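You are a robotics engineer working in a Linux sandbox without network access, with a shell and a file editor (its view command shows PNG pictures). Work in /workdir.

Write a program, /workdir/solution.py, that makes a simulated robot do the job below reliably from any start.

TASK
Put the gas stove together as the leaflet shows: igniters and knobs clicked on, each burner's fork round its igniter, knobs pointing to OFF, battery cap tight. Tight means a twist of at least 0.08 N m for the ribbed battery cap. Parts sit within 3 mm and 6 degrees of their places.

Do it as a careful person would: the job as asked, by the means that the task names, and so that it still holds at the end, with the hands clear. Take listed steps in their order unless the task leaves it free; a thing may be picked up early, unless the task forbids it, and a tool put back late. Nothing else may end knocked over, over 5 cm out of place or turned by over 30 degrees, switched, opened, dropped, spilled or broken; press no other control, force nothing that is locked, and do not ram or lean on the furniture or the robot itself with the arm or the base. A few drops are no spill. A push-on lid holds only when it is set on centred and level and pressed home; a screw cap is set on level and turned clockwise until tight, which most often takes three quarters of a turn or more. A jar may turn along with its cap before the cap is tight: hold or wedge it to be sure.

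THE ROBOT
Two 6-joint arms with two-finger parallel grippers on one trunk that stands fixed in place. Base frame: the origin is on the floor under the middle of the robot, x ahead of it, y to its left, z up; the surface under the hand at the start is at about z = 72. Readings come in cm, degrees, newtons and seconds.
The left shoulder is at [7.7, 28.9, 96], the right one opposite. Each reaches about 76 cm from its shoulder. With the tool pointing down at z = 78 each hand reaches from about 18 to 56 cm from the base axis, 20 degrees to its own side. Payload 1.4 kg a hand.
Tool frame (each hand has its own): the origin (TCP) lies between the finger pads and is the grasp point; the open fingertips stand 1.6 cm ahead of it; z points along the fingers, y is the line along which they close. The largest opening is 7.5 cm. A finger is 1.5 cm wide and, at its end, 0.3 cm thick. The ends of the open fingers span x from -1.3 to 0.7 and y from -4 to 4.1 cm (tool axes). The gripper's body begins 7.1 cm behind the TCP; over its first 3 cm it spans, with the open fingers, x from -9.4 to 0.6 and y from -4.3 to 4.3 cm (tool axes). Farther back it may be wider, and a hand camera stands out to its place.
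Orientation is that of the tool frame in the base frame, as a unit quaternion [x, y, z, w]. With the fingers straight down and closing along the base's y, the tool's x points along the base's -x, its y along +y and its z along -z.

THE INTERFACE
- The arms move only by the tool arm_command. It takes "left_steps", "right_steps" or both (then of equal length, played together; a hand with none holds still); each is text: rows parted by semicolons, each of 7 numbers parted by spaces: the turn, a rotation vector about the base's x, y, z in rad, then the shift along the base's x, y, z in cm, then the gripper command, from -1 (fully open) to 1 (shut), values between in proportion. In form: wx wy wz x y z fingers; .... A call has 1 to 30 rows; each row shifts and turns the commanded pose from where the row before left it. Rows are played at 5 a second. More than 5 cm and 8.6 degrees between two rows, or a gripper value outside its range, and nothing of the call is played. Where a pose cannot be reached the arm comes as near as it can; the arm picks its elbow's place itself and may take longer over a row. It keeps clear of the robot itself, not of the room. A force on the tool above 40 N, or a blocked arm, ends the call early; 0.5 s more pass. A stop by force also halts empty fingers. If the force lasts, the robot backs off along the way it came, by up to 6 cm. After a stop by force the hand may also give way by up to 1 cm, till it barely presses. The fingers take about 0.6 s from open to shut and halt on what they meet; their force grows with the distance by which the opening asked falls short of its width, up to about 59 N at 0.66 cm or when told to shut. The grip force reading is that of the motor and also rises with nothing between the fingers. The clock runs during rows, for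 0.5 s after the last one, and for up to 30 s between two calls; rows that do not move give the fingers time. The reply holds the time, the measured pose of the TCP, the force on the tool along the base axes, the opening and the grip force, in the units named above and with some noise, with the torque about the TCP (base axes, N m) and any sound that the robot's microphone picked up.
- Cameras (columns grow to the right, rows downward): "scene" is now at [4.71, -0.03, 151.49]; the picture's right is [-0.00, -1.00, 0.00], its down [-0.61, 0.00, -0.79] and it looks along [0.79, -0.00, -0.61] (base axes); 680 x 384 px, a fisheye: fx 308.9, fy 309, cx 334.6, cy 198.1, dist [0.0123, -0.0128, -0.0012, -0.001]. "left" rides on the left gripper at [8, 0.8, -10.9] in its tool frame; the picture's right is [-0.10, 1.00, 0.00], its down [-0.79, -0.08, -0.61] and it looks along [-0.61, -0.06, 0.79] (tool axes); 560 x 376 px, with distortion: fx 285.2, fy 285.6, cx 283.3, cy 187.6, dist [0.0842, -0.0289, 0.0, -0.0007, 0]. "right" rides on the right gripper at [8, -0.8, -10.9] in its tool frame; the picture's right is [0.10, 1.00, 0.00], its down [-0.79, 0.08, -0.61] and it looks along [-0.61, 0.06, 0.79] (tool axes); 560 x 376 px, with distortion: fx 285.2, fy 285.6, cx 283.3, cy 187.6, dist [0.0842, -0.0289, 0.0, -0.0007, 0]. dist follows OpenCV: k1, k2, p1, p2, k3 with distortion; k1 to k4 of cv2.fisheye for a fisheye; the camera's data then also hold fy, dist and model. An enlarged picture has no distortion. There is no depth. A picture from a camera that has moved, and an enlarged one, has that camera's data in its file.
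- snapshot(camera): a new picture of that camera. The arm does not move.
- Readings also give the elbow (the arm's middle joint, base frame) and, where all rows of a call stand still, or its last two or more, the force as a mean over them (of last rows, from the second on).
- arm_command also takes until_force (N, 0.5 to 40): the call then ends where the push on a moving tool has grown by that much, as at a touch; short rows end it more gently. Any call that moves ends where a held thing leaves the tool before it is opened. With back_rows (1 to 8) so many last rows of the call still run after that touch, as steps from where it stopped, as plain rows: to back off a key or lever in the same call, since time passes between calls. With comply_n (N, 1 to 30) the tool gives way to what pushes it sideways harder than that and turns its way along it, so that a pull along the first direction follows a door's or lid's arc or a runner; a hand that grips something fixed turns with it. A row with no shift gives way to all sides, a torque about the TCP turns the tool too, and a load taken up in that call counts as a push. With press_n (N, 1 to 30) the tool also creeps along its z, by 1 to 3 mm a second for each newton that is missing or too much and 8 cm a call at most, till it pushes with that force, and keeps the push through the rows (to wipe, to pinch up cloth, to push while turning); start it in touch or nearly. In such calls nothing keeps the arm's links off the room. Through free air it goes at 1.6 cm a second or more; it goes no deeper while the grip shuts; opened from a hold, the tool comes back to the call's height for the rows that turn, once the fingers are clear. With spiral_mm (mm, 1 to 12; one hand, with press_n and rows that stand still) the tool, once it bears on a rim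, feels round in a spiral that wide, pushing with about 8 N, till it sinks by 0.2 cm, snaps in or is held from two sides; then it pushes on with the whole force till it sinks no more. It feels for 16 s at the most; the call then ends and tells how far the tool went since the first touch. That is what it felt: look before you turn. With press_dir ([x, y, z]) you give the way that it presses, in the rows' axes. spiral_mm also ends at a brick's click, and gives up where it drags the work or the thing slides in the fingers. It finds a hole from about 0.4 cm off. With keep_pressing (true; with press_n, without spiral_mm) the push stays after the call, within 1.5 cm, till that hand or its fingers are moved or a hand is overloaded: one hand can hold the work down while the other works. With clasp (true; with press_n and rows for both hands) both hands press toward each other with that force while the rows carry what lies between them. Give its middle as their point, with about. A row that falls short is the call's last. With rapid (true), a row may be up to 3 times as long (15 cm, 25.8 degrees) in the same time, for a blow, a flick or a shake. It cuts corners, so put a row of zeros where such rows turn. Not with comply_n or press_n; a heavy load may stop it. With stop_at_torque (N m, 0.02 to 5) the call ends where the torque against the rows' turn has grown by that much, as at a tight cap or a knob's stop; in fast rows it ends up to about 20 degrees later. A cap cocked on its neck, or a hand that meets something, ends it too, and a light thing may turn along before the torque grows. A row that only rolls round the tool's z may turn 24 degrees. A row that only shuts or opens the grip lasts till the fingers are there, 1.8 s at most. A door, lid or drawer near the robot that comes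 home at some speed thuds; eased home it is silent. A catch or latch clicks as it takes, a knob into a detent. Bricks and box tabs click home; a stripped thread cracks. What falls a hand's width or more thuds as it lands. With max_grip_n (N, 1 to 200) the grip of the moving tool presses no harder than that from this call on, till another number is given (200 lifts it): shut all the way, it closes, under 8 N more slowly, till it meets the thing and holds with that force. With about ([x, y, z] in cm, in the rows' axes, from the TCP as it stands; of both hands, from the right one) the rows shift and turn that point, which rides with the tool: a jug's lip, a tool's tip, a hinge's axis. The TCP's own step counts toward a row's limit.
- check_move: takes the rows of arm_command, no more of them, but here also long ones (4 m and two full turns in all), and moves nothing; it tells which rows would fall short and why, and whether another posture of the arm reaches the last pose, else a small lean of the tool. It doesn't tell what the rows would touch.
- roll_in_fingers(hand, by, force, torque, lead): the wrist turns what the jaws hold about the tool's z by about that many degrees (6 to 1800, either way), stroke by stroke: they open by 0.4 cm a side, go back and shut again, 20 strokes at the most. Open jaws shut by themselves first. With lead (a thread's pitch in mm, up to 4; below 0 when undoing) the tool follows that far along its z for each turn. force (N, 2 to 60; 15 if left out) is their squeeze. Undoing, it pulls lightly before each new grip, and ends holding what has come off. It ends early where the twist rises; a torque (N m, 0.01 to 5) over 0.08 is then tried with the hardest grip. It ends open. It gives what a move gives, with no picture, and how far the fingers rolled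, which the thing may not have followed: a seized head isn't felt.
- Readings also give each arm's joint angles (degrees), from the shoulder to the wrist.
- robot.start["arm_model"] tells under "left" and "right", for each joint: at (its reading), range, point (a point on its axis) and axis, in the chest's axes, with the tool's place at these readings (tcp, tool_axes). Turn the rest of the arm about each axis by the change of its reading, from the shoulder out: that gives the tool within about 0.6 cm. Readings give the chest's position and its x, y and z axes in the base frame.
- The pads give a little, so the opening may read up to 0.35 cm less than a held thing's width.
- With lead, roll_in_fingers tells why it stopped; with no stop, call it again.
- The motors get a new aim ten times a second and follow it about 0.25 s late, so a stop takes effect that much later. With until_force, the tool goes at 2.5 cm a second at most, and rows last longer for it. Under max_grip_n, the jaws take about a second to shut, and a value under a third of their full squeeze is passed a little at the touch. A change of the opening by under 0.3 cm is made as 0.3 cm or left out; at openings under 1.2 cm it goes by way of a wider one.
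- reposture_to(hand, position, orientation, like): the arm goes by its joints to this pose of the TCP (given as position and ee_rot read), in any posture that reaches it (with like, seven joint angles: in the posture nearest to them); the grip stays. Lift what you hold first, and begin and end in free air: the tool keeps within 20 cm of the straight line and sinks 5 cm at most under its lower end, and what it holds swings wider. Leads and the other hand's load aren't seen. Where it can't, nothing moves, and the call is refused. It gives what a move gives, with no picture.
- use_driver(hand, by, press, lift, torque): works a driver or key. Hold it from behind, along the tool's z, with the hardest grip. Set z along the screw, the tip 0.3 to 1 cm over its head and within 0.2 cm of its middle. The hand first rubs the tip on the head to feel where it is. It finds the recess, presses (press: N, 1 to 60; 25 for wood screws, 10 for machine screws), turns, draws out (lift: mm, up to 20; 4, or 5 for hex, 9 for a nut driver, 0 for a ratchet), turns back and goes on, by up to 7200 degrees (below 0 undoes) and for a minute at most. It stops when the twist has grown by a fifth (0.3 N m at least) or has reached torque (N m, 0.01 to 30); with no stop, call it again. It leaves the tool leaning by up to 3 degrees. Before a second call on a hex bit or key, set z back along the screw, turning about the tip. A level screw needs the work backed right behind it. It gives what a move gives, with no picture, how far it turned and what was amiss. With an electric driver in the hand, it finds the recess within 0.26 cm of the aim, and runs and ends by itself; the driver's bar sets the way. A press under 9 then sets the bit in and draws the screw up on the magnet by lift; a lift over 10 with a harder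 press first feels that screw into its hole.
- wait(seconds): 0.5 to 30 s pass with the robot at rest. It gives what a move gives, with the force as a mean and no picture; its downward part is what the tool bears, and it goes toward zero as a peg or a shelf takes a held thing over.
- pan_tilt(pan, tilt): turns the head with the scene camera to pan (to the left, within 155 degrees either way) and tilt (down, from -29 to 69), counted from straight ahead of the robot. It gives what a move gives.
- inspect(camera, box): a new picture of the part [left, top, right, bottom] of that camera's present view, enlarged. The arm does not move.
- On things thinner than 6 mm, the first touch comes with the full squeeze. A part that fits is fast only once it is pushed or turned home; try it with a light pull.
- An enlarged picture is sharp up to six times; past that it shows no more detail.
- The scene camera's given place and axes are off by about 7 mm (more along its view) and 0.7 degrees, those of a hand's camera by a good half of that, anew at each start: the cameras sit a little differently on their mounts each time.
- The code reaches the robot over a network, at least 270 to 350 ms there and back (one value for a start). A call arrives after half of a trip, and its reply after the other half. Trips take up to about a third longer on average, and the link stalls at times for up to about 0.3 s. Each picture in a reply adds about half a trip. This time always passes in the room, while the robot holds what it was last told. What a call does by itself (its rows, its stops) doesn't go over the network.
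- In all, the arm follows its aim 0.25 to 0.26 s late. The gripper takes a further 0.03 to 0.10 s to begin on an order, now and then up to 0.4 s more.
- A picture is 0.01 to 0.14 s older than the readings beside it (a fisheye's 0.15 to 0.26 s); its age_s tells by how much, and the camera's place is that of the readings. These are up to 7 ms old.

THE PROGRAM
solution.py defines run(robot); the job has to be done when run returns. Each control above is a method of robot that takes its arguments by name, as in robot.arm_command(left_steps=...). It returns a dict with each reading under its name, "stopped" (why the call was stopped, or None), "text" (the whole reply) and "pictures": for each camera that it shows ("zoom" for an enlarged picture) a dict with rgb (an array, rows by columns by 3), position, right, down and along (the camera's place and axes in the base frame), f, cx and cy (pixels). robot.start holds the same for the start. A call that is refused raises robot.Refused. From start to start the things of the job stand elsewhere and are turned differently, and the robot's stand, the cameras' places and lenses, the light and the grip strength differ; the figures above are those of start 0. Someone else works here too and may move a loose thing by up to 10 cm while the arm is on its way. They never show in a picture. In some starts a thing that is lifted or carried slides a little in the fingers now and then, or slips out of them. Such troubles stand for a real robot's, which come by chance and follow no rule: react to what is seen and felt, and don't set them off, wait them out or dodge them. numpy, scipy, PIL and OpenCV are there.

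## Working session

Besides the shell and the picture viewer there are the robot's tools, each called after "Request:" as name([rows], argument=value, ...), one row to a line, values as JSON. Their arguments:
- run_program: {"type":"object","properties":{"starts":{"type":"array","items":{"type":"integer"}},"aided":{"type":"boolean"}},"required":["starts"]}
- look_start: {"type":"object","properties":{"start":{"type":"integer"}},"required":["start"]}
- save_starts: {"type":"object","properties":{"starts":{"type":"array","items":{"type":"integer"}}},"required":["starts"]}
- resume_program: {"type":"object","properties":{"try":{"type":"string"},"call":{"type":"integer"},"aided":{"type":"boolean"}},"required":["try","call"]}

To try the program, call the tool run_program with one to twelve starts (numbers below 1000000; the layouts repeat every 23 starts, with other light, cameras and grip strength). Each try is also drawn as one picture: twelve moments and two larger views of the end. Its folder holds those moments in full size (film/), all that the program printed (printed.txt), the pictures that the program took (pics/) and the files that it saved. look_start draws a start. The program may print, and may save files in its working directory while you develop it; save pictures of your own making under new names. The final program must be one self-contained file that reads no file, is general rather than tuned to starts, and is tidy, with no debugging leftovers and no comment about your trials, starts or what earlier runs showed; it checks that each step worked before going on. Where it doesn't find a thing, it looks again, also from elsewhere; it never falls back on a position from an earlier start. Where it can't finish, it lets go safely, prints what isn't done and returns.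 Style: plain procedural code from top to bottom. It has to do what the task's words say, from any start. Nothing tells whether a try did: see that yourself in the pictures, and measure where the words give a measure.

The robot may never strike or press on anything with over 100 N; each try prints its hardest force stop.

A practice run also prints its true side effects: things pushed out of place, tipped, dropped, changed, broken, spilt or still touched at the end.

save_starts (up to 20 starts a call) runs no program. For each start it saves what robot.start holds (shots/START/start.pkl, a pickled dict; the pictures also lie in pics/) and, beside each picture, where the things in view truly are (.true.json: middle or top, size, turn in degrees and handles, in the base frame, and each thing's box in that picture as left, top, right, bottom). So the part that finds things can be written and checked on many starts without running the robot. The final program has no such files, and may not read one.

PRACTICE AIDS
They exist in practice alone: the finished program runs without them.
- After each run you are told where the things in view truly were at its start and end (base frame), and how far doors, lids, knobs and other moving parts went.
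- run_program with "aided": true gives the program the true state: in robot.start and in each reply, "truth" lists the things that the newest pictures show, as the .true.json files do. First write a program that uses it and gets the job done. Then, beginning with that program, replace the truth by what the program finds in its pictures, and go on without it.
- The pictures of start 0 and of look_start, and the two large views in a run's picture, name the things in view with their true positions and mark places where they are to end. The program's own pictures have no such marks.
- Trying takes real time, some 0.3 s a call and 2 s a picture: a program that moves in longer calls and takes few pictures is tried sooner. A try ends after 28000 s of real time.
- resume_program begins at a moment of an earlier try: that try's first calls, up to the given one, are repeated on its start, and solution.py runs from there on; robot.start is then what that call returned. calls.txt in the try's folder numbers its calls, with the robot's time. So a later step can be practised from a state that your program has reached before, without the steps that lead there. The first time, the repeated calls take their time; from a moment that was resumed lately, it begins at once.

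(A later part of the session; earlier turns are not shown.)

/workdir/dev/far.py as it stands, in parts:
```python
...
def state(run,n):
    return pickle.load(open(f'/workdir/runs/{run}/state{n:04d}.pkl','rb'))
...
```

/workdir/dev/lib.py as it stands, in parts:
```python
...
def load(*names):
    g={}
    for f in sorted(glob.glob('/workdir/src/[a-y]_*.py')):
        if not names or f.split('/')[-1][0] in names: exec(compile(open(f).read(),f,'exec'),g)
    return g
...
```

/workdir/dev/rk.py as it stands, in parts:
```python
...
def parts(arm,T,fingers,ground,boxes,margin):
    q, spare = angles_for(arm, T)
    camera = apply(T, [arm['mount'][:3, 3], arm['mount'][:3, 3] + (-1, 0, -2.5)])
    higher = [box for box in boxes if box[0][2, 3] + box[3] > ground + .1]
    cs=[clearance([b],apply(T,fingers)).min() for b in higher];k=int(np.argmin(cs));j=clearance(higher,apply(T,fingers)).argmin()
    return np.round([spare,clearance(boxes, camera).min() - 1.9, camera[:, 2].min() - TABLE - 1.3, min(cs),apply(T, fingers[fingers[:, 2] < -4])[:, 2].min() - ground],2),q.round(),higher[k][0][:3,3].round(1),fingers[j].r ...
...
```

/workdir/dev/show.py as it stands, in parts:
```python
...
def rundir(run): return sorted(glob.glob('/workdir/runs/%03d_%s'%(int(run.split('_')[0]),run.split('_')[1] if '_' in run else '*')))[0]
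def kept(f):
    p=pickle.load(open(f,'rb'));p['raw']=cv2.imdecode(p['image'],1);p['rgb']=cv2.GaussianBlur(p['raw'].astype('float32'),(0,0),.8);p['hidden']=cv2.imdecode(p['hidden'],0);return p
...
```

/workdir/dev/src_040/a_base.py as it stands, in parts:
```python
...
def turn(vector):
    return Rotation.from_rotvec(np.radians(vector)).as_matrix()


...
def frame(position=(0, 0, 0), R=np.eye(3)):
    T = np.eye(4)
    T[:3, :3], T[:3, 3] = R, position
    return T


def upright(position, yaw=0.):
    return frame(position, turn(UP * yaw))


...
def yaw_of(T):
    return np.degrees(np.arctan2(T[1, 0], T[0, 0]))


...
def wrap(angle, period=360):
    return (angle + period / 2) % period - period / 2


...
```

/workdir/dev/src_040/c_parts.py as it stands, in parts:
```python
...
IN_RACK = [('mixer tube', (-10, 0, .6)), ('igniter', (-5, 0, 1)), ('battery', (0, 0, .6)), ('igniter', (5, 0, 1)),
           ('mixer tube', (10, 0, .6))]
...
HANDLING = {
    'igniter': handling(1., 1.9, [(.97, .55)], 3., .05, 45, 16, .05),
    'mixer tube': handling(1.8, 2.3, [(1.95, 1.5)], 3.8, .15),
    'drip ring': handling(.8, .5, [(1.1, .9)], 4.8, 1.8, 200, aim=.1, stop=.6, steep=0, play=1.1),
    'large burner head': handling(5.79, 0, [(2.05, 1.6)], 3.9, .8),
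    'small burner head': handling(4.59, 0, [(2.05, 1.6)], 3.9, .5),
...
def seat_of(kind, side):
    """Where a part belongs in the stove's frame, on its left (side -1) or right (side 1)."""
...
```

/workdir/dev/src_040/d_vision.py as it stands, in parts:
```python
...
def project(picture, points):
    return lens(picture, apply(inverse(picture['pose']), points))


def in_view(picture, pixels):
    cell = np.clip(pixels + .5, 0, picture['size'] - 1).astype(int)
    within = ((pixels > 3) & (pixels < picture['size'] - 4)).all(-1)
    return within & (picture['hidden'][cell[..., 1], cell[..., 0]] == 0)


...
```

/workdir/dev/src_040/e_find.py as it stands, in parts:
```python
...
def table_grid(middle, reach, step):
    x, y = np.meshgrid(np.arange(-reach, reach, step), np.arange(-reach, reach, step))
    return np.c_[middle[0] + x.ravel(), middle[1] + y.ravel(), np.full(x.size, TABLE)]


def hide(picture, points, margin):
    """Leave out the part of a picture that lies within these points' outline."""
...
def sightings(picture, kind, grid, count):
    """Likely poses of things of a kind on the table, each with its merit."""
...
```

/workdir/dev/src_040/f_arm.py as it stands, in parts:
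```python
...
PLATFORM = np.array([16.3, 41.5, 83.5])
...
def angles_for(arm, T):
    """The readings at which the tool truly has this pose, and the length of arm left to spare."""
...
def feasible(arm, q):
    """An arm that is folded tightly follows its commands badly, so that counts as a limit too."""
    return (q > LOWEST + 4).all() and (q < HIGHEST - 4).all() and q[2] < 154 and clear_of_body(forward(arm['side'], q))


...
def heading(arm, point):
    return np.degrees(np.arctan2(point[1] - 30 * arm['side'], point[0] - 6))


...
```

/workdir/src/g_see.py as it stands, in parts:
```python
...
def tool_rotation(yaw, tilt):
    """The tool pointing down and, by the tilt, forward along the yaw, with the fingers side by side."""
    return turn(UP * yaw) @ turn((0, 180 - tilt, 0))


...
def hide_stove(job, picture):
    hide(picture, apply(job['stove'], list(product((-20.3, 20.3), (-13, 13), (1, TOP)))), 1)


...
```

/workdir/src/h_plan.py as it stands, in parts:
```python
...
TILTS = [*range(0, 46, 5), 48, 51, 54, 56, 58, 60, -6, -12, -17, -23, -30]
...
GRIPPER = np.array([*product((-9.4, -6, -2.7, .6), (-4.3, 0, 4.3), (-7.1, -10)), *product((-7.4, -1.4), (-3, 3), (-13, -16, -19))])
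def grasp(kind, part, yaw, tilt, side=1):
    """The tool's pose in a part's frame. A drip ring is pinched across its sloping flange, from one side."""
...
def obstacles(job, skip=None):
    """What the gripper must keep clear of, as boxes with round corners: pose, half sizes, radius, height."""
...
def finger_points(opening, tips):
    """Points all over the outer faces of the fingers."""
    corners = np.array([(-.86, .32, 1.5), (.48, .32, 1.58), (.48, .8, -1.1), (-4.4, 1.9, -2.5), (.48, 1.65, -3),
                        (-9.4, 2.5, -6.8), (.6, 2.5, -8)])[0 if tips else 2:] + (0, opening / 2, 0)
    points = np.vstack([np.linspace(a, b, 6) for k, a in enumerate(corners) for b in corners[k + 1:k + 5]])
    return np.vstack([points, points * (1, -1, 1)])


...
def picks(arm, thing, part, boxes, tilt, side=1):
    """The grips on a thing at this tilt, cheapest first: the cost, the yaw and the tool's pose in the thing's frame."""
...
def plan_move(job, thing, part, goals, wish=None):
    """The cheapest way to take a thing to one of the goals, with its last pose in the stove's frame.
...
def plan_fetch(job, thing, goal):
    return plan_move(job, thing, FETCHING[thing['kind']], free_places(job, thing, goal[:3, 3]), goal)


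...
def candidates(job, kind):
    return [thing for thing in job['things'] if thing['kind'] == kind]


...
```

```bash
cd /workdir; cat src/d_vision.py; cat dev/fallen.py dev/far.py | head -60; dev/log.sh 32_start10 0 2000 0 | cut -c1-120; python - <<'E'
import json,glob
for s in range(20):
    t=json.load(open(glob.glob(f'/workdir/shots/{s}/pics/*scene.true.json')[0]));t=t['things'] if isinstance(t,dict) else t
    print(s,[(x['name'][:5],[round(v,1) for v in (x.get('centre') or x.get('middle') or x.get('top'))[:2]]) for x in t if any(k in x['name'] for k in ('gas stove','battery','bezel'))])
E
```

```text
# ---------------------------------------------------------------- pictures

def read_picture(data):
    R = Rotation.from_matrix(np.column_stack([data['right'], data['down'], data['along']])).as_matrix()
    rgb = np.asarray(data['rgb'], np.float32)
    return dict(pose=frame(data['position'], R), focus=np.array([data['f'], data.get('fy', data['f'])]),
                middle=np.array([data['cx'], data['cy']]), dist=data.get('dist'), model=data.get('model'),
                rgb=cv2.GaussianBlur(rgb, (0, 0), .8), size=np.array(rgb.shape[1::-1]),
                raw=np.asarray(data['rgb'], np.uint8),  # dev
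                hidden=np.zeros(rgb.shape[:2], np.uint8))


def lens(picture, points):
    """Pixels of points given in the camera's frame."""
    xy = points[..., :2] / np.maximum(points[..., 2:], 1e-2)
    r2, k = np.sum(xy * xy, -1, keepdims=True), picture['dist']
    if picture['model'] == 'fisheye':
        r = np.sqrt(r2) + 1e-9
        t2 = np.arctan(r) ** 2
        xy = xy * np.sqrt(t2) * (1 + t2 * (k[0] + t2 * (k[1] + t2 * (k[2] + t2 * k[3])))) / r
    elif picture['model'] == 'radial':
        r2, p = np.minimum(r2, 2.2), np.array([k[3], k[2]])
        xy = xy * (1 + r2 * (k[0] + r2 * (k[1] + r2 * k[4])) + 2 * np.clip(xy @ p, -.01, .01)[..., None]) + r2 * p
    return xy * picture['focus'] + picture['middle']


def project(picture, points):
    return lens(picture, apply(inverse(picture['pose']), points))


def in_view(picture, pixels):
    cell = np.clip(pixels + .5, 0, picture['size'] - 1).astype(int)
    within = ((pixels > 3) & (pixels < picture['size'] - 4)).all(-1)
    return within & (picture['hidden'][cell[..., 1], cell[..., 0]] == 0)


def normals(picture, points, tangents):
    pixels = project(picture, points)
    along = project(picture, points + .01 * tangents) - pixels
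    return pixels, along[:, ::-1] * (-1, 1) / (length(along)[:, None] + 1e-12)


def direction_of(across):
    return np.round(np.arctan2(across[:, 1], across[:, 0]) / (np.pi / 8)).astype(int) % 8


def edge_maps(picture, blur):
    """How strongly each pixel lies on an edge, for eight directions of the edge's normal."""
    if 'edges' not in picture:
        gx, gy = (cv2.Sobel(picture['rgb'], cv2.CV_32F, *order) / 8 for order in ((1, 0), (0, 1)))
        xx, xy, yy = (gx * gx).sum(2), (gx * gy).sum(2), (gy * gy).sum(2)
        strength, angle = np.sqrt(xx + yy), np.arctan2(2 * xy, xx - yy) / 2
        strength = strength / (strength + 10)
        picture['edges'] = [np.where(picture['hidden'], .06, strength * np.cos(angle - k * np.pi / 8) ** 8)
                            .astype(np.float32) for k in range(8)]
    grow = np.ones((2 * int(blur / 2 + .5) + 1,) * 2)
    return np.array([cv2.GaussianBlur(cv2.dilate(layer, grow), (0, 0), blur * .7) for layer in picture['edges']])


def find_edges(picture, pixels, across, reach):
    """Along each normal, the offset of the best edge within reach, and whether there is one."""
    offsets = np.arange(-reach - 1, reach + 1.01, .5)
    line = (pixels[:, None] + offsets[:, None] * across[:, None]).astype(np.float32)
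    colours = cv2.remap(picture['rgb'], line[..., 0], line[..., 1], cv2.INTER_CUBIC, borderMode=cv2.BORDER_REPLICATE)
    slope = length(colours[:, 2:] - colours[:, :-2])
    before, here, after = slope[:, :-2], slope[:, 1:-1], slope[:, 2:]
    offsets = offsets[2:-2]
    merit = np.where((here > before) & (here >= after), here * np.exp(-.5 * (offsets / (.6 * reach)) ** 2), 0)
    best = np.arange(len(pixels)), merit.argmax(1)
    fine = .25 * (before - after)[best] / np.minimum((before - 2 * here + after)[best], -1e-6)
    return offsets[best[1]] + np.clip(fine, -.5, .5), (merit[best] > 2.5) & in_view(picture, pixels)


def visible_edges(picture, shape, T, others):
    eye = picture['pose'][:3, 3]
    points, tangents = edges(shape, apply(inverse(T), eye))
    points, tangents = apply(T, points), tangents @ T[:3, :3].T
    seen = apply(inverse(picture['pose']), points)[:, 2] > 3
    for other, place in others:
        seen &= ~blocked(other, apply(inverse(place), points), apply(inverse(place), eye))
    return points[seen], tangents[seen]


def search_pose(picture, points, tangents, doubt, pivot):
    """The motion, drawn from the doubt and narrowed in rounds, that best lays the points on the picture's edges."""
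    random = np.random.default_rng(0)
    pixels, across = normals(picture, points, tangents)
    keep = np.flatnonzero((np.abs(pixels - picture['size'] / 2) < picture['size'] * .6).all(1))
    if len(keep) < 12:
        return np.zeros(6)
    keep = random.permutation(keep)[:220]
    layer = direction_of(across[keep])
    root, weight, view = np.linalg.cholesky(doubt).T, np.linalg.inv(doubt), inverse(picture['pose'])
    tries, blur, scale = random.normal(size=(2000, 6)) @ root * 1.2, None, .4
    tries[0] = 0
    while True:
        moved = (points[keep] - pivot) @ turn(tries[:, :3]).transpose(0, 2, 1) + (pivot + tries[:, None, 3:])
        where = lens(picture, apply(view, moved))
        blur = np.clip(np.median(length(where - pixels[keep])) / 5, 2.5, 12) if blur is None else blur * .6
        cell = np.clip(where + .5, 0, picture['size'] - 1).astype(int)
        score = edge_maps(picture, blur)[layer, cell[..., 1], cell[..., 0]]
        score = np.where((np.abs(cell - where) < 1).all(-1), score, .06).mean(1)
        best = tries[np.argsort(.002 * np.sum(tries @ weight * tries, 1) - score)[:20]]
        if blur < 1.6:
            return best[0]
        tries = np.vstack([best, np.repeat(best, 45, 0) + random.normal(size=(900, 6)) @ root * scale])
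        scale *= .5


def fit_pose(picture, shape, T, doubt, others=(), pivot=None, search=True):
    """Fit a shape's pose to the picture, from T with the given covariance of twists about the pivot.
    Gives the pose, the share of its edges that the picture confirms, and the doubt that is left."""
    pivot = apply(T, UP * shape['height'] / 2) if pivot is None else pivot
    x, start = np.zeros(6), T
    if search:
        x = search_pose(picture, *visible_edges(picture, shape, T, others), doubt, pivot)
    zoom = np.clip(picture['focus'][0] / 600, 1, 1.6)
    # Blur and shading shift an outline slightly, so its size tells the distance only roughly.
    depth = np.r_[0, 0, 0, pivot - picture['pose'][:3, 3]] * .025 / max(shape['radius'], shape['height'] / 2)
    for reach in np.array([5, 3.5, 2.5, 2.5]) * zoom:
        T = twist(x, pivot) @ start
        if reach > 3 * zoom:
            points, tangents = visible_edges(picture, shape, T, others)
            points, tangents = apply(start @ inverse(T), points), tangents @ T[:3, :3] @ start[:3, :3].T
        if len(points) < 12:
            return start, 0., doubt
        pixels, across = normals(picture, apply(twist(x, pivot), points), tangents @ turn(x[:3]).T)
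        offsets, found = find_edges(picture, pixels, across, reach)
        goal = pixels + offsets[:, None] * across
        for _ in range(3):
            misses = [np.sum((project(picture, apply(twist(x + dx, pivot), points)) - goal) * across, 1)[found]
                      for dx in np.vstack([np.zeros(6), 1e-3 * np.eye(6)])]
            slopes = (np.array(misses[1:]) - misses[0]) / 1e-3
            trust = 1 / (1 + (misses[0] / (.25 * reach)) ** 2) / zoom ** 2
            information = slopes * trust @ slopes.T
            evidence = information @ x - slopes @ (trust * misses[0])
            x = np.linalg.solve(information + np.linalg.inv(doubt + np.outer(depth, depth)), evidence)
    share = np.sum(np.abs(misses[0]) < .8 * zoom) / max(in_view(picture, pixels).sum(), 25)
    x = doubt @ np.linalg.solve(doubt + np.outer(depth, depth), x)
    information = np.linalg.solve(np.eye(6) + information @ np.outer(depth, depth), information)
    return twist(x, pivot) @ start, share, np.linalg.inv(information + np.linalg.inv(doubt))
from show import *
g=load();exec(open('/workdir/src/z_run.py').read(),g);globals().update({k:v for k,v in g.items() if not k.startswith('__')})
out=[];g['note']=lambda *a,level=0:out.append(a)
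def grounded(job,grid):
    grid=grid.copy()
    for T,half,_,height in obstacles(job):
        if half[1]>1: grid[(np.abs(apply(inverse(T),grid))[:,:2]<half).all(1),2]=TABLE+height
    return grid
if __name__=='__main__':
  for s in map(int,sys.argv[1].split(',')):
    d=rundir('37_start%d'%s)
    fs=[f for f in sorted(glob.glob(d+'/k*.pkl')) if pickle.load(open(f,'rb'))['tag']=='survey' and int(f.split('/')[-1][1:5])>150]
    job=pickle.load(open(sorted(glob.glob(d+'/state*'))[0],'rb'))
    rack=[(SHAPES['rack'],t['pose']) for t in job['things'] if t['kind']=='rack']
    for kind in TOPPLING:
        out.clear();t=time.time()
        for f in fs[:3] if kind=='battery cap' else fs[:1]:
            p=kept(f);p['hidden'][:]=0
            hide(p, [PLATFORM * (x, y, z) for x in (0, .5, 1) for y in np.linspace(-1, 1, 21) for z in (1, 1.07)], 1)
            for th in job['things']:
                if th['kind'] not in TOPPLING and th['kind']!='rack': hide(p,apply(th['pose'],SHAPES[th['kind']]['points']),1)
            grid=grounded(job,table_grid(job['stove'][:3,3],70,.25));grid=grid[in_view(p,project(p,grid))]
            fallen_sightings(p,kind,grid,rack)
        print(s,kind,'t %.0f'%(time.time()-t));seen=[]
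        for a in sorted(out,key=lambda a:-a[2]-a[3]):
            if all(length(a[4]-b[4])>2 or abs(a[5]-b[5])>30 or a[6]@b[6]<0 for b in seen) and len(seen)<4: seen.append(a);print('    %.2f %.2f'%(a[2],a[3]),a[4].round(1),round(a[5]),a[6].round(1))
from lib import *
g=load();exec(open('/workdir/src/z_run.py').read(),g);globals().update({k:v for k,v in g.items() if not k.startswith('__')})
g['note']=lambda *a,level=0:0
def state(run,n):
    return pickle.load(open(f'/workdir/runs/{run}/state{n:04d}.pkl','rb'))
body=np.array(list(product((-9.4,-6,-2.7,.6),(-4.3,0,4.3),(-7.1,-10))))
wrist=np.array([(-4.4+3*np.cos(a),3*np.sin(a),z) for a in np.arange(8)*np.pi/4 for z in (-11,-14,-17,-19)])
def gaps(arm,T,opening,boxes):
    P=apply(T,np.vstack([finger_points(opening,True),body,wrist]));cam=apply(T,[arm['mount'][:3,3],arm['mount'][:3,3]+(-1,0,-2.5)])
    return min(clearance(boxes,P).min(),clearance(boxes,cam).min()-1.6),min(P[:,2].min()-TABLE,cam[:,2].min()-TABLE-1.2)
if __name__=='__main__':
  for run,n,kind,name in (('035_start11',95,'knob','left'),('035_start17',399,'knob','left'),('035_start17',457,'battery cap','right')):
    job=state(run,n);arm=job['arms'][name];th=max([t for t in job['things'] if t['kind']==kind],key=lambda t:length(np.abs(t['pose'][:2,3])-(6,30)))
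    boxes=obstacles(job,th);place=th['pose'][:3,3];rad=heading(arm,place);print(run,kind,place.round(1),round(yaw_of(th['pose'])),round(rad))
    for mode in ('pinch','hook'):
      for roll in ((0,15,30,45,60) if mode=='pinch' else (45,60,75,90,105)):
        best=(-9,)
        for t,sw,side in product(range(40,80,2),range(-60,61,4),(1,-1)):
            R=tool_rotation(rad+sw,t)@turn(UP*roll*side);d=turn(UP*(rad+sw))[:,0]
            if mode=='pinch':
                tip=place+UP*(1.7 if kind=='knob' else 1.3)+d*(-.5 if kind=='knob' else -.1);T=frame(tip-R@(-.1,0,1.55),R);op=2.6 if kind=='knob' else 4.4
            else:
                if t>62: continue
                tip=place+UP*2.3+d*(SHAPES[kind]['radius']+.3);T=frame(tip-R@(-.1,0,1.55),R);op=0
            q,sp=angles_for(arm,T)
            if sp<best[0] or not (np.abs(q[5])<114): continue
            a,b=gaps(arm,T,op,boxes)
            if a>.5 and b>.1: best=(sp,t,sw,side,a,b)
        print('  ',mode,roll,np.round(best,1))
52 ==  0 igniter -1 t 220
73 SETBACK no igniter is to be seen
94 SETBACK no igniter is to be seen
115 SETBACK no igniter is to be seen
115 == FAILED igniter -1
116 ==  1 igniter 1 t 399
136 SETBACK no igniter is to be seen
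157 SETBACK no igniter is to be seen
178 SETBACK no igniter is to be seen
178 == FAILED igniter 1
179 ==  2 mixer tube -1 t 572
199 SETBACK no mixer tube is to be seen
220 SETBACK no mixer tube is to be seen
241 SETBACK no mixer tube is to be seen
241 == FAILED mixer tube -1
242 ==  3 mixer tube 1 t 744
262 SETBACK no mixer tube is to be seen
283 SETBACK no mixer tube is to be seen
304 SETBACK no mixer tube is to be seen
304 == FAILED mixer tube 1
305 ==  4 drip ring -1 t 897
326 ==  5 drip ring 1 t 949
352 ==  6 large burner head -1 t 1026
388 SETBACK the large burner head does not sit right
392 SETBACK stopped in row 4 (left hand): the held thing left the tool
402 SETBACK the large burner head is not where it was
430 SETBACK no large burner head is to be seen
451 SETBACK no large burner head is to be seen
472 SETBACK no large burner head is to be seen
472 == FAILED large burner head -1
473 ==  7 small burner head 1 t 1359
496 ==  8 large flame ring -1 t 1416
570 SETBACK the large flame ring does not go into its place
641 SETBACK the large flame ring does not go into its place
711 SETBACK the large flame ring does not go into its place
780 SETBACK the large flame ring does not go into its place
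848 SETBACK the large flame ring does not go into its place
922 SETBACK the large flame ring does not go into its place
957 SETBACK the large flame ring does not sit right
967 SETBACK the large flame ring is not where it was
995 SETBACK no large flame ring is to be seen
1016 SETBACK no large flame ring is to be seen
1037 SETBACK no large flame ring is to be seen
1037 == FAILED large flame ring -1
1038 ==  9 small flame ring 1 t 3005
1067 ==  10 large burner cap -1 t 3064
1089 ==  11 small burner cap 1 t 3118
1119 SETBACK the small burner cap does not sit right
1129 SETBACK the small burner cap has slid in the fingers
1143 SETBACK stopped in row 4 (left hand): the force on the tool passed its limit at 40 N
1158 SETBACK stopped in row 6 (left hand): the held thing left the tool
1200 SETBACK the small burner cap does not sit right
1225 ==  12 bezel -1 t 3416
1251 ==  13 bezel 1 t 3476
1272 SETBACK no bezel is to be seen
1293 SETBACK no bezel is to be seen
1314 SETBACK no bezel is to be seen
1314 == FAILED bezel 1
1315 ==  14 battery 0 t 3697
1335 SETBACK no battery is to be seen
1356 SETBACK no battery is to be seen
1377 SETBACK no battery is to be seen
1377 == FAILED battery 0
1378 ==  15 knob -1 t 3901
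1391 ==  fetched t 3933
1417 ==  16 knob 1 t 4019
1453 ==  fetched t 4136
1480 ==  17 battery cap 0 t 4213
1495 SETBACK the battery cap has slid in the fingers
1517 SETBACK the battery cap has slid in the fingers
1656 ==  18 pan support -1 t 4898
1676 ==  19 pan support 1 t 4949
1701 ==  end t 5012
0 [('cream', [61.2, 4.7]), ('chrom', [34.8, 23.2]), ('chrom', [39.3, -14.3]), ('green', [39.3, 5.1])]
1 [('cream', [62.5, 2.9]), ('chrom', [36.2, 20.5]), ('chrom', [37.8, -18.0]), ('green', [41.0, 3.5])]
2 [('cream', [56.4, 20.7]), ('chrom', [31.4, 42.4]), ('chrom', [35.4, -0.9]), ('green', [34.9, 20.2])]
3 [('cream', [57.3, 2.6]), ('chrom', [38.3, 22.9]), ('chrom', [35.1, -14.7]), ('green', [38.0, 4.1])]
4 [('cream', [62.4, 6.0]), ('chrom', [43.5, 23.8]), ('chrom', [37.7, -13.3]), ('green', [40.6, 4.1])]
5 [('cream', [61.5, 2.7]), ('chrom', [35.4, 20.5]), ('chrom', [35.0, -8.5]), ('green', [44.2, -0.6])]
6 [('cream', [61.1, 4.7]), ('chrom', [34.2, 26.3]), ('chrom', [38.9, -18.9]), ('green', [38.2, 5.8])]
7 [('cream', [58.7, 2.0]), ('chrom', [35.7, 27.1]), ('chrom', [37.0, -12.8]), ('green', [36.8, 5.4])]
8 [('cream', [58.6, 6.0]), ('chrom', [37.7, 25.0]), ('chrom', [35.8, -11.8]), ('green', [36.9, 7.4])]
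9 [('cream', [61.2, 6.1]), ('chrom', [38.9, 24.8]), ('chrom', [40.9, -10.3]), ('green', [36.0, 8.0])]
10 [('cream', [41.3, 38.2]), ('chrom', [21.2, 59.2]), ('chrom', [20.3, 24.0]), ('green', [21.0, 41.5])]
11 [('cream', [59.9, 4.4]), ('chrom', [37.2, 24.3]), ('chrom', [36.9, -16.9]), ('green', [36.4, 4.6])]
12 [('cream', [62.9, 6.0]), ('chrom', [36.9, 24.0]), ('chrom', [44.8, -21.6]), ('green', [38.1, 1.9])]
13 [('cream', [62.5, 6.3]), ('chrom', [43.9, 27.2]), ('chrom', [39.6, -13.4]), ('green', [43.0, 7.7])]
14 [('cream', [60.1, 5.0]), ('chrom', [38.7, 20.5]), ('chrom', [35.7, -14.1]), ('green', [37.5, 3.5])]
15 [('cream', [58.7, 5.1]), ('chrom', [39.8, 25.3]), ('chrom', [35.8, -9.4]), ('green', [37.5, 7.9])]
16 [('cream', [60.9, 5.6]), ('chrom', [35.4, 24.2]), ('chrom', [35.9, -15.4]), ('green', [39.0, 4.9])]
17 [('cream', [58.2, 7.0]), ('chrom', [36.9, 22.2]), ('chrom', [36.6, -15.5]), ('green', [38.5, 3.0])]
18 [('cream', [57.2, 3.3]), ('chrom', [37.2, 26.0]), ('chrom', [37.3, -10.6]), ('green', [38.8, 7.7])]
19 [('cream', [62.8, 6.0]), ('chrom', [43.3, 28.4]), ('chrom', [37.6, -14.1]), ('green', [38.0, 5.3])]
```

```bash
cd /workdir/dev; python show.py 42_start125 4 380 13:h 45:h 47:h 133:h 135:r 160 161 468 470 472 2>&1 | tail -3
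```

```text
(no output)
```

View /tmp/m.png

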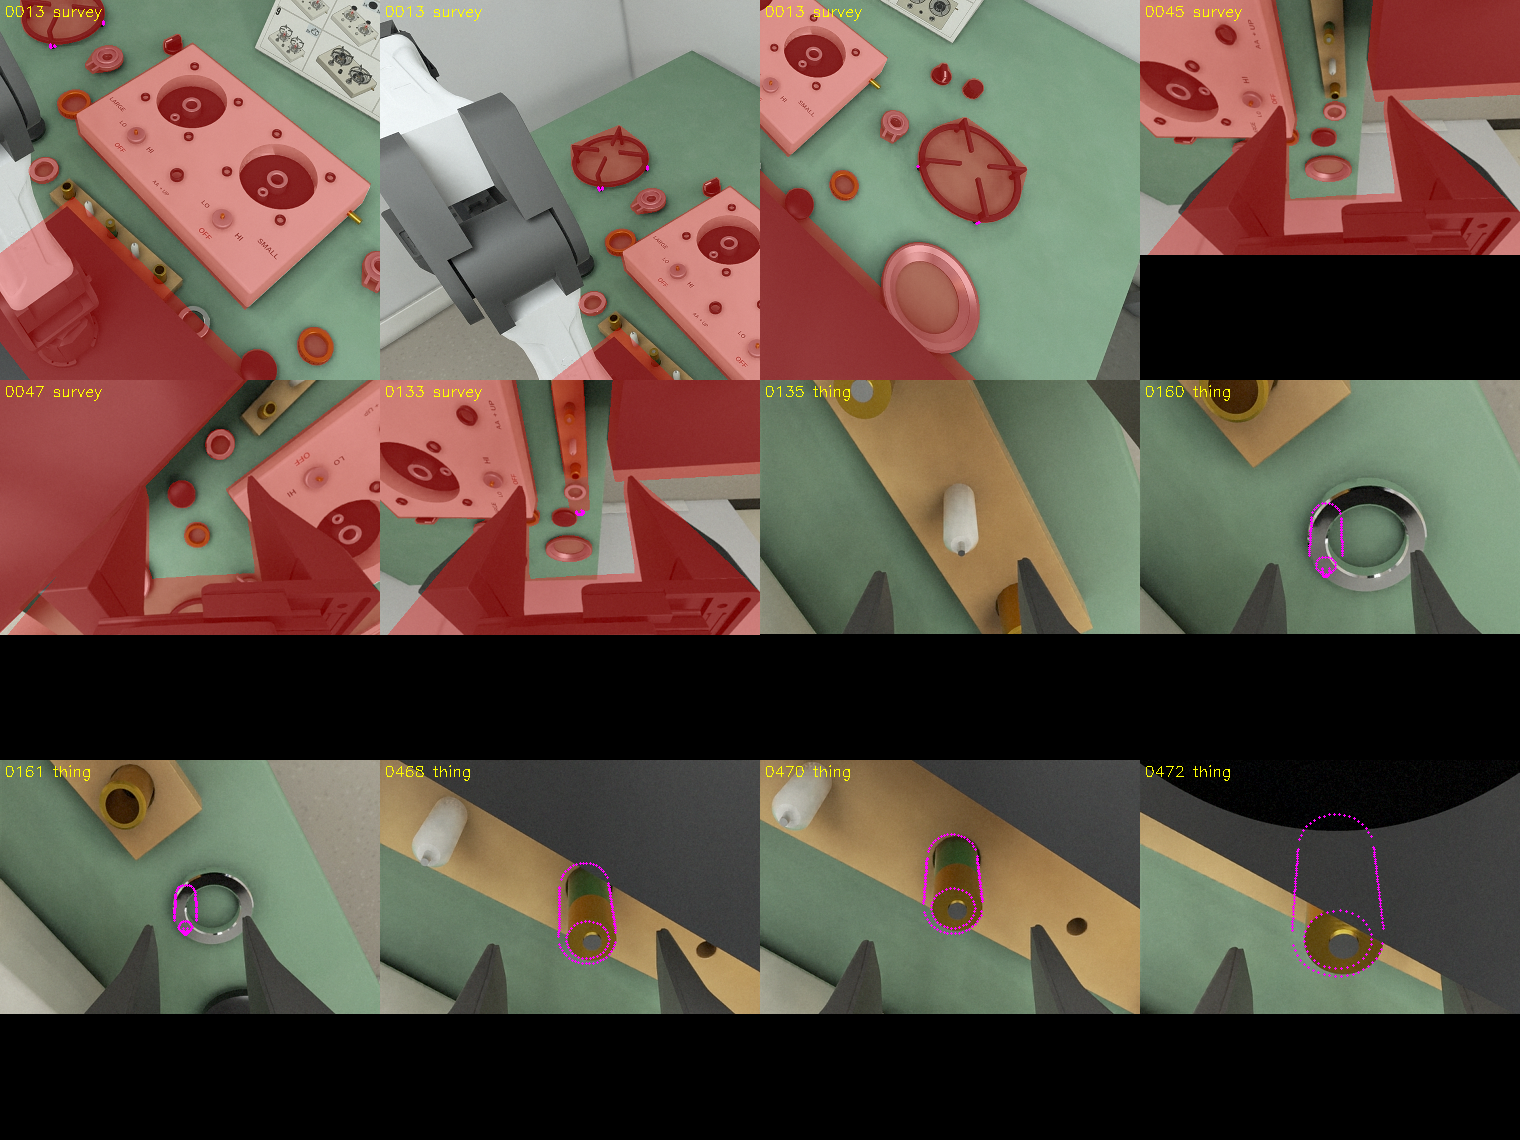

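```bash
cd /workdir/dev; grep "sighting rack" ../runs/042_start125/notes.txt | head -12 | cut -c1-100; cat > l10.py <<'E'
from rk import *
d=rundir('42_start125')
job=state('042_start125',930)
print(job['stove'][:3,3],yaw_of(job['stove']),[(t['kind'],t['pose'][:3,3].round(1)) for t in job['things']],job['lost'])
R=upright((21.0,41.5,72),-88)
job['things']=[t for t in job['things'] if t['kind']!='rack' and 'slot' not in t]+[dict(kind='rack',pose=R),dict(kind='battery',pose=R@frame((0,0,.6)),slot=IN_RACK[2])]
th=candidates(job,'bezel')[0];part=HANDLING['bezel'];boxes=obstacles(job,th);fingers=finger_points(part['width']+part['play'],True)
for arm in job['arms'].values():
    for tilt in TILTS:
        c,yaw,G=picks(arm,th,part,boxes,tilt)[0]
        if c<1e4: print(arm['name'],tilt,round(c),round(wrap(yaw+yaw_of(th['pose'])-heading(arm,th['pose'][:3,3]))),*parts(arm,th['pose']@G,fingers,72,boxes,2))
goal=job['stove']@seat_of('bezel',1)
for p in (plan_move(job,th,part,[goal]),plan_fetch(job,th,goal)): print(p['cost'],p.get('arm',{}).get('name'))
p=kept(glob.glob(d+'/k0013_1.pkl')[0]);im=p['raw'][...,::-1].copy()
for z,c in ((1,(0,0,255)),(1.07,(255,0,0))):
    px=project(p,np.array([PLATFORM*(1,y,z) for y in np.linspace(0,1,40)]))
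    for q in px: cv2.circle(im,tuple(int(v) for v in q),1,c,-1)
cv2.imwrite('/tmp/m.png',im);print(im.shape)
E
python l10.py
```

```text
2|45 sighting rack 1.06 [20.37,51.2,71.99] 91.60 True
2|67 sighting rack 1.03 [20.35,51.34,72.] 91.63 True
2|89 sighting rack 1.02 [20.35,51.48,72.01] 91.56 True
2|133 sighting rack 1.10 [20.35,51.,72.] 91.67 True
2|268 sighting rack 1.14 [20.23,50.61,72.01] 91.91 True
2|466 sighting rack 1.16 [20.23,50.84,72.01] 91.94 True
[40.66758368 39.25316059 72.        ] -94.34753315797553 [('pan support', array([45.6, -3.8, 72. ])), ('pan support', array([45.9, 86.2, 72. ])), ('battery cap', array([61.4,  2.9, 72. ])), ('knob', array([60.2,  8.9, 72. ])), ('knob', array([56.2, 64.9, 72. ])), ('bezel', array([19.8, 24.1, 72. ]))] ['rack']
left -23 464 40 [27.03 10.59 13.35 -2.06  3.1 ] [  6.  35. 137.  29.  79.  19.] [40.7 39.3 72. ] [-8.4 -5.8 -5.9]
left -30 548 40 [24.51  9.66 13.61 -2.53  2.19] [  5.  41. 130.  36.  77.  17.] [40.7 39.3 72. ] [-9.4 -5.9 -6.8]
right 60 528 60 [ 6.13  3.32 -1.17 -2.07  3.36] [ 63.  67.  70.  11.  34. -57.] [40.7 39.3 72. ] [ 0.6 -5.5 -6.6]
464.83568137204617 left
467.99475643083076 left
(680, 680, 3)
```

View /tmp/m.png

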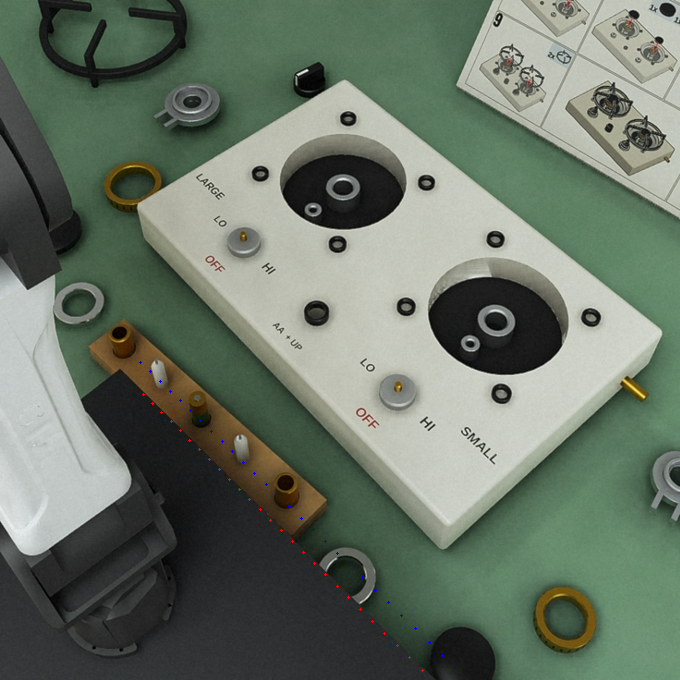

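```bash
cd /workdir/dev; cat > l10b.py <<'E'
from rk import *
d=rundir('42_start125')
job=state('042_start125',930)
R=upright((20.4,41.6,72),-88)
job['things']=[t for t in job['things'] if t['kind']!='rack' and 'slot' not in t]+[dict(kind='rack',pose=R),dict(kind='battery',pose=R@frame((0,0,.6)),slot=IN_RACK[2])]
th=candidates(job,'bezel')[0];part=HANDLING['bezel'];boxes=obstacles(job,th)
th['pose']=upright((20.05,24.0,72))
for op in (6.76,5.8,2.2):
  fingers=finger_points(op,True);res=[]
  for arm in job['arms'].values():
    for tilt,yaw in product(range(-45,61,3),range(0,360,5)):
        G=grasp('bezel',part,yaw,tilt)
        for side in ((0,) if op>3 else (1,-1)):
            T=th['pose']@G@frame((0,1.9*side,0))
            q,sp=angles_for(arm,T)
            if sp>1 and feasible(arm,q):
                P=parts(arm,T,fingers,72,boxes,2);res.append((min(P[0][1:]),arm['name'],tilt,round(wrap(yaw-heading(arm,T[:3,3]))),side,P[0],P[1],P[2]))
  print(op,len(res))
  for r in sorted(res,key=lambda r:-r[0])[:5]: print('  ',*r)
for run,f in (('42_start125','k0013_1'),('32_start10','k0013_1')):
  for zz in (1.07,1.015):
    fs=sorted(glob.glob(rundir(run)+'/k001*_1.pkl'));p=kept(fs[0]);p['hidden'][:]=0
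    hide(p, [PLATFORM * (x, y, z) for x in (0, .5, 1) for y in np.linspace(-1.03, 1.03, 21) for z in (1, zz)], 1)
    j=pickle.load(open(sorted(glob.glob(rundir(run)+'/state*'))[0],'rb'));hide_stove(j,p)
    grid=table_grid(j['stove'][:3,3],40,.45);grid=grid[in_view(p,project(p,grid))]
    print(run,zz,[(k,[(round(m,2),T[:2,3].round(1),round(yaw_of(T))) for m,T in sightings(p,k,grid,2)]) for k in ('rack','bezel')])
E
time python l10b.py
```

```text
6.76 178
   -1.38 right 51 65 0 [ 3.54  2.46  1.12 -1.38  4.21] [ 65.  70.  56.  32.  41. -67.] [40.7 39.3 72. ]
   -1.38 right 51 70 0 [ 1.88  1.39  1.12 -1.38  4.21] [ 65.  76.  45.  44.  39. -75.] [40.7 39.3 72. ]
   -1.59 left -21 37 0 [27.35 10.66 13.24 -1.59  3.35] [  8.  33. 138.  27.  80.  19.] [40.7 39.3 72. ]
   -1.66 right 54 70 0 [ 2.04  1.42  0.36 -1.66  3.94] [ 64.  76.  46.  42.  36. -75.] [40.7 39.3 72. ]
   -1.69 right 54 65 0 [ 3.84  2.5   0.36 -1.69  3.94] [ 64.  70.  58.  29.  38. -67.] [40.7 39.3 72. ]
5.8 178
   -1.24 right 51 70 0 [ 1.88  1.39  1.12 -1.24  4.21] [ 65.  76.  45.  44.  39. -75.] [40.7 39.3 72. ]
   -1.33 right 51 65 0 [ 3.54  2.46  1.12 -1.33  4.21] [ 65.  70.  56.  32.  41. -67.] [40.7 39.3 72. ]
   -1.41 right 54 70 0 [ 2.04  1.42  0.36 -1.41  3.94] [ 64.  76.  46.  42.  36. -75.] [40.7 39.3 72. ]
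   -1.49 right 54 65 0 [ 3.84  2.5   0.36 -1.49  3.94] [ 64.  70.  58.  29.  38. -67.] [40.7 39.3 72. ]
   -1.7 right 57 60 0 [ 5.91  3.53 -0.4  -1.7   3.66] [ 64.  67.  69.  14.  37. -58.] [40.7 39.3 72. ]
2.2 385
   -0.17 right -45 -116 -1 [ 5.14  8.44 13.74 -0.12 -0.17] [ 61.  72.  65.  29.  45. 105.] [40.7 39.3 72. ]
   -0.56 right 54 75 1 [ 2.06  1.99  0.36 -0.56  3.94] [ 64.  76.  46.  49.  35. -83.] [40.7 39.3 72. ]
   -0.7 right -36 -111 -1 [ 3.2   9.56 13.99 -0.7   1.37] [62. 74. 54. 43. 54. 98.] [40.7 39.3 72. ]
   -0.75 right -33 -111 -1 [ 3.15  9.97 13.99 -0.75  1.78] [63. 74. 54. 45. 57. 99.] [40.7 39.3 72. ]
   -0.79 left -39 -5 -1 [19.39  8.57 13.61 -0.79  0.96] [ 33.  51. 117.  50.  89.  -4.] [40.7 39.3 72. ]
42_start125 1.07 [('rack', []), ('bezel', [(np.float64(1.44), array([20.7, 59.1]), 1)])]
42_start125 1.015 [('rack', [(np.float64(1.45), array([20.5, 41.4]), 92)]), ('bezel', [(np.float64(1.44), array([20.7, 59.1]), 1), (np.float64(1.15), array([19.9, 23.9]), 2)])]
32_start10 1.07 [('rack', [(np.float64(1.42), array([21.7, 41.4]), 92)]), ('bezel', [(np.float64(1.58), array([21.8, 59.1]), 0), (np.float64(1.14), array([21.1, 23.9]), 3)])]
32_start10 1.015 [('rack', [(np.float64(1.17), array([21.7, 41.4]), 92)]), ('bezel', [(np.float64(1.58), array([21.8, 59.1]), 0)])]
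real	0m20.764s
user	0m20.790s
sys	0m0.168s
```

```bash
cd /workdir/dev; cat > l10c.py <<'E'
from rk import *
job=state('042_start125',930)
R=upright((20.4,41.6,72),-88)
job['things']=[t for t in job['things'] if t['kind']!='rack' and 'slot' not in t]+[dict(kind='rack',pose=R),dict(kind='battery',pose=R@frame((0,0,.6)),slot=IN_RACK[2])]
th=candidates(job,'bezel')[0];part=HANDLING['bezel'];boxes=obstacles(job,th)
P0=np.array((19.8,24.1,72.3));hand=np.vstack([finger_points(0,True),GRIPPER]);rnd=np.random.default_rng(0);res=[]
for arm in job['arms'].values():
    for x in rnd.uniform((-40,-40,-180),(40,40,180),(6000,3)):
        Rm=turn((*x[:2],0))@tool_rotation(x[2],0);T=frame(P0-Rm@(-.2,0,1.55),Rm)
        q,sp=angles_for(arm,T)
        if sp>1 and feasible(arm,q):
            P=parts(arm,T,hand,72,boxes,2);res.append((min(P[0][1:]),arm['name'],x.round(),P[0],P[1]))
print(len(res))
for r in sorted(res,key=lambda r:-r[0])[:12]: print('  ',*r)
for dy in (2,4,6,8,10,12):
  for dx in (0,2):
    t=dict(th,pose=upright((19.8+dx,24.1-dy,72)));j=dict(job,things=[o for o in job['things'] if o is not th]+[t])
    p=plan_move(j,t,part,[job['stove']@seat_of('bezel',1)]);print(dx,dy,round(min(p['cost'],999)),p.get('arm',{}).get('name'),end=' | ')
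print()
for run in ('42_start125','32_start10'):
  for zz in (1.03,1.045):
    fs=sorted(glob.glob(rundir(run)+'/k001*_1.pkl'));p=kept(fs[0]);p['hidden'][:]=0
    hide(p, [PLATFORM * (x, y, z) for x in (0, .5, 1) for y in np.linspace(-1.03, 1.03, 21) for z in (1, zz)], 1)
    j=pickle.load(open(sorted(glob.glob(rundir(run)+'/state*'))[0],'rb'));hide_stove(j,p)
    grid=table_grid(j['stove'][:3,3],40,.45);grid=grid[in_view(p,project(p,grid))]
    print(run,zz,[(k,[(round(m,2),T[:2,3].round(1),round(yaw_of(T))) for m,T in sightings(p,k,grid,2)]) for k in ('rack','bezel')])
E
time python l10c.py
```

```text
521
   -0.62 left [ -1.  30. -87.] [25.45  2.63  9.34 -0.62  4.21] [ 23.  36. 133.  38.  75. -71.]
   -0.67 right [ 37.  37. 105.] [ 3.43  6.45  1.15 -0.67  3.07] [ 64.  72.  56.  26.  41. -31.]
   -0.78 left [ 28.  26. -42.] [19.98  8.38 13.57 -0.78  0.91] [ 34.  50. 118.  48.  95.  -8.]
   -0.81 left [ -0.  31. -85.] [24.87  2.88  9.59 -0.81  3.89] [ 23.  37. 131.  40.  76. -68.]
   -0.84 left [-11.  27. -61.] [26.1   5.18  9.96 -0.84  3.89] [ 14.  35. 135.  34.  71. -53.]
   -0.88 left [-26.  30. -79.] [26.34  1.49  5.64 -0.88  3.97] [  4.  36. 135.  38.  61. -84.]
   -0.92 right [ 24.  24. -43.] [ 4.19  9.38 13.97 -0.92  1.6 ] [ 63.  71.  60.  34.  57. 109.]
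   -0.95 right [31. 32. 85.] [ 1.33  7.17  4.14 -0.95  3.55] [ 65.  79.  40.  40.  48. -14.]
   -0.98 left [ 36.  24. -31.] [18.84  8.83 13.04 -0.98 -0.34] [ 37.  54. 115.  52. 101.   8.]
   -0.98 right [ 14.   9. -24.] [ 2.32 12.24 13.   -0.98  3.95] [68. 73. 48. 47. 76. 93.]
   -1.0 left [-30.  25. -56.] [26.76  3.17  6.78 -1.    3.99] [ -0.  37. 136.  34.  59. -65.]
   -1.0 right [34. 28. 62.] [ 2.48  8.48  5.68 -1.    3.5 ] [64. 75. 49. 31. 50. 10.]
0 2 405 left | 2 2 357 left | 0 4 337 left | 2 4 328 left | 0 6 276 left | 2 6 260 left | 0 8 30 left | 2 8 22 left | 0 10 29 left | 2 10 20 left | 0 12 29 left | 2 12 20 left | 
42_start125 1.03 [('rack', [(np.float64(1.41), array([20.5, 41.4]), 92)]), ('bezel', [(np.float64(1.44), array([20.7, 59.1]), 1)])]
42_start125 1.045 [('rack', [(np.float64(1.35), array([20.5, 41.4]), 92)]), ('bezel', [(np.float64(1.44), array([20.7, 59.1]), 1)])]
32_start10 1.03 [('rack', [(np.float64(1.23), array([21.7, 41.4]), 92)]), ('bezel', [(np.float64(1.58), array([21.8, 59.1]), 0)])]
32_start10 1.045 [('rack', [(np.float64(1.34), array([21.7, 41.4]), 92)]), ('bezel', [(np.float64(1.58), array([21.8, 59.1]), 0), (np.float64(1.16), array([21.1, 23.9]), 0)])]
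real	0m21.365s
user	0m21.256s
sys	0m0.175s
```

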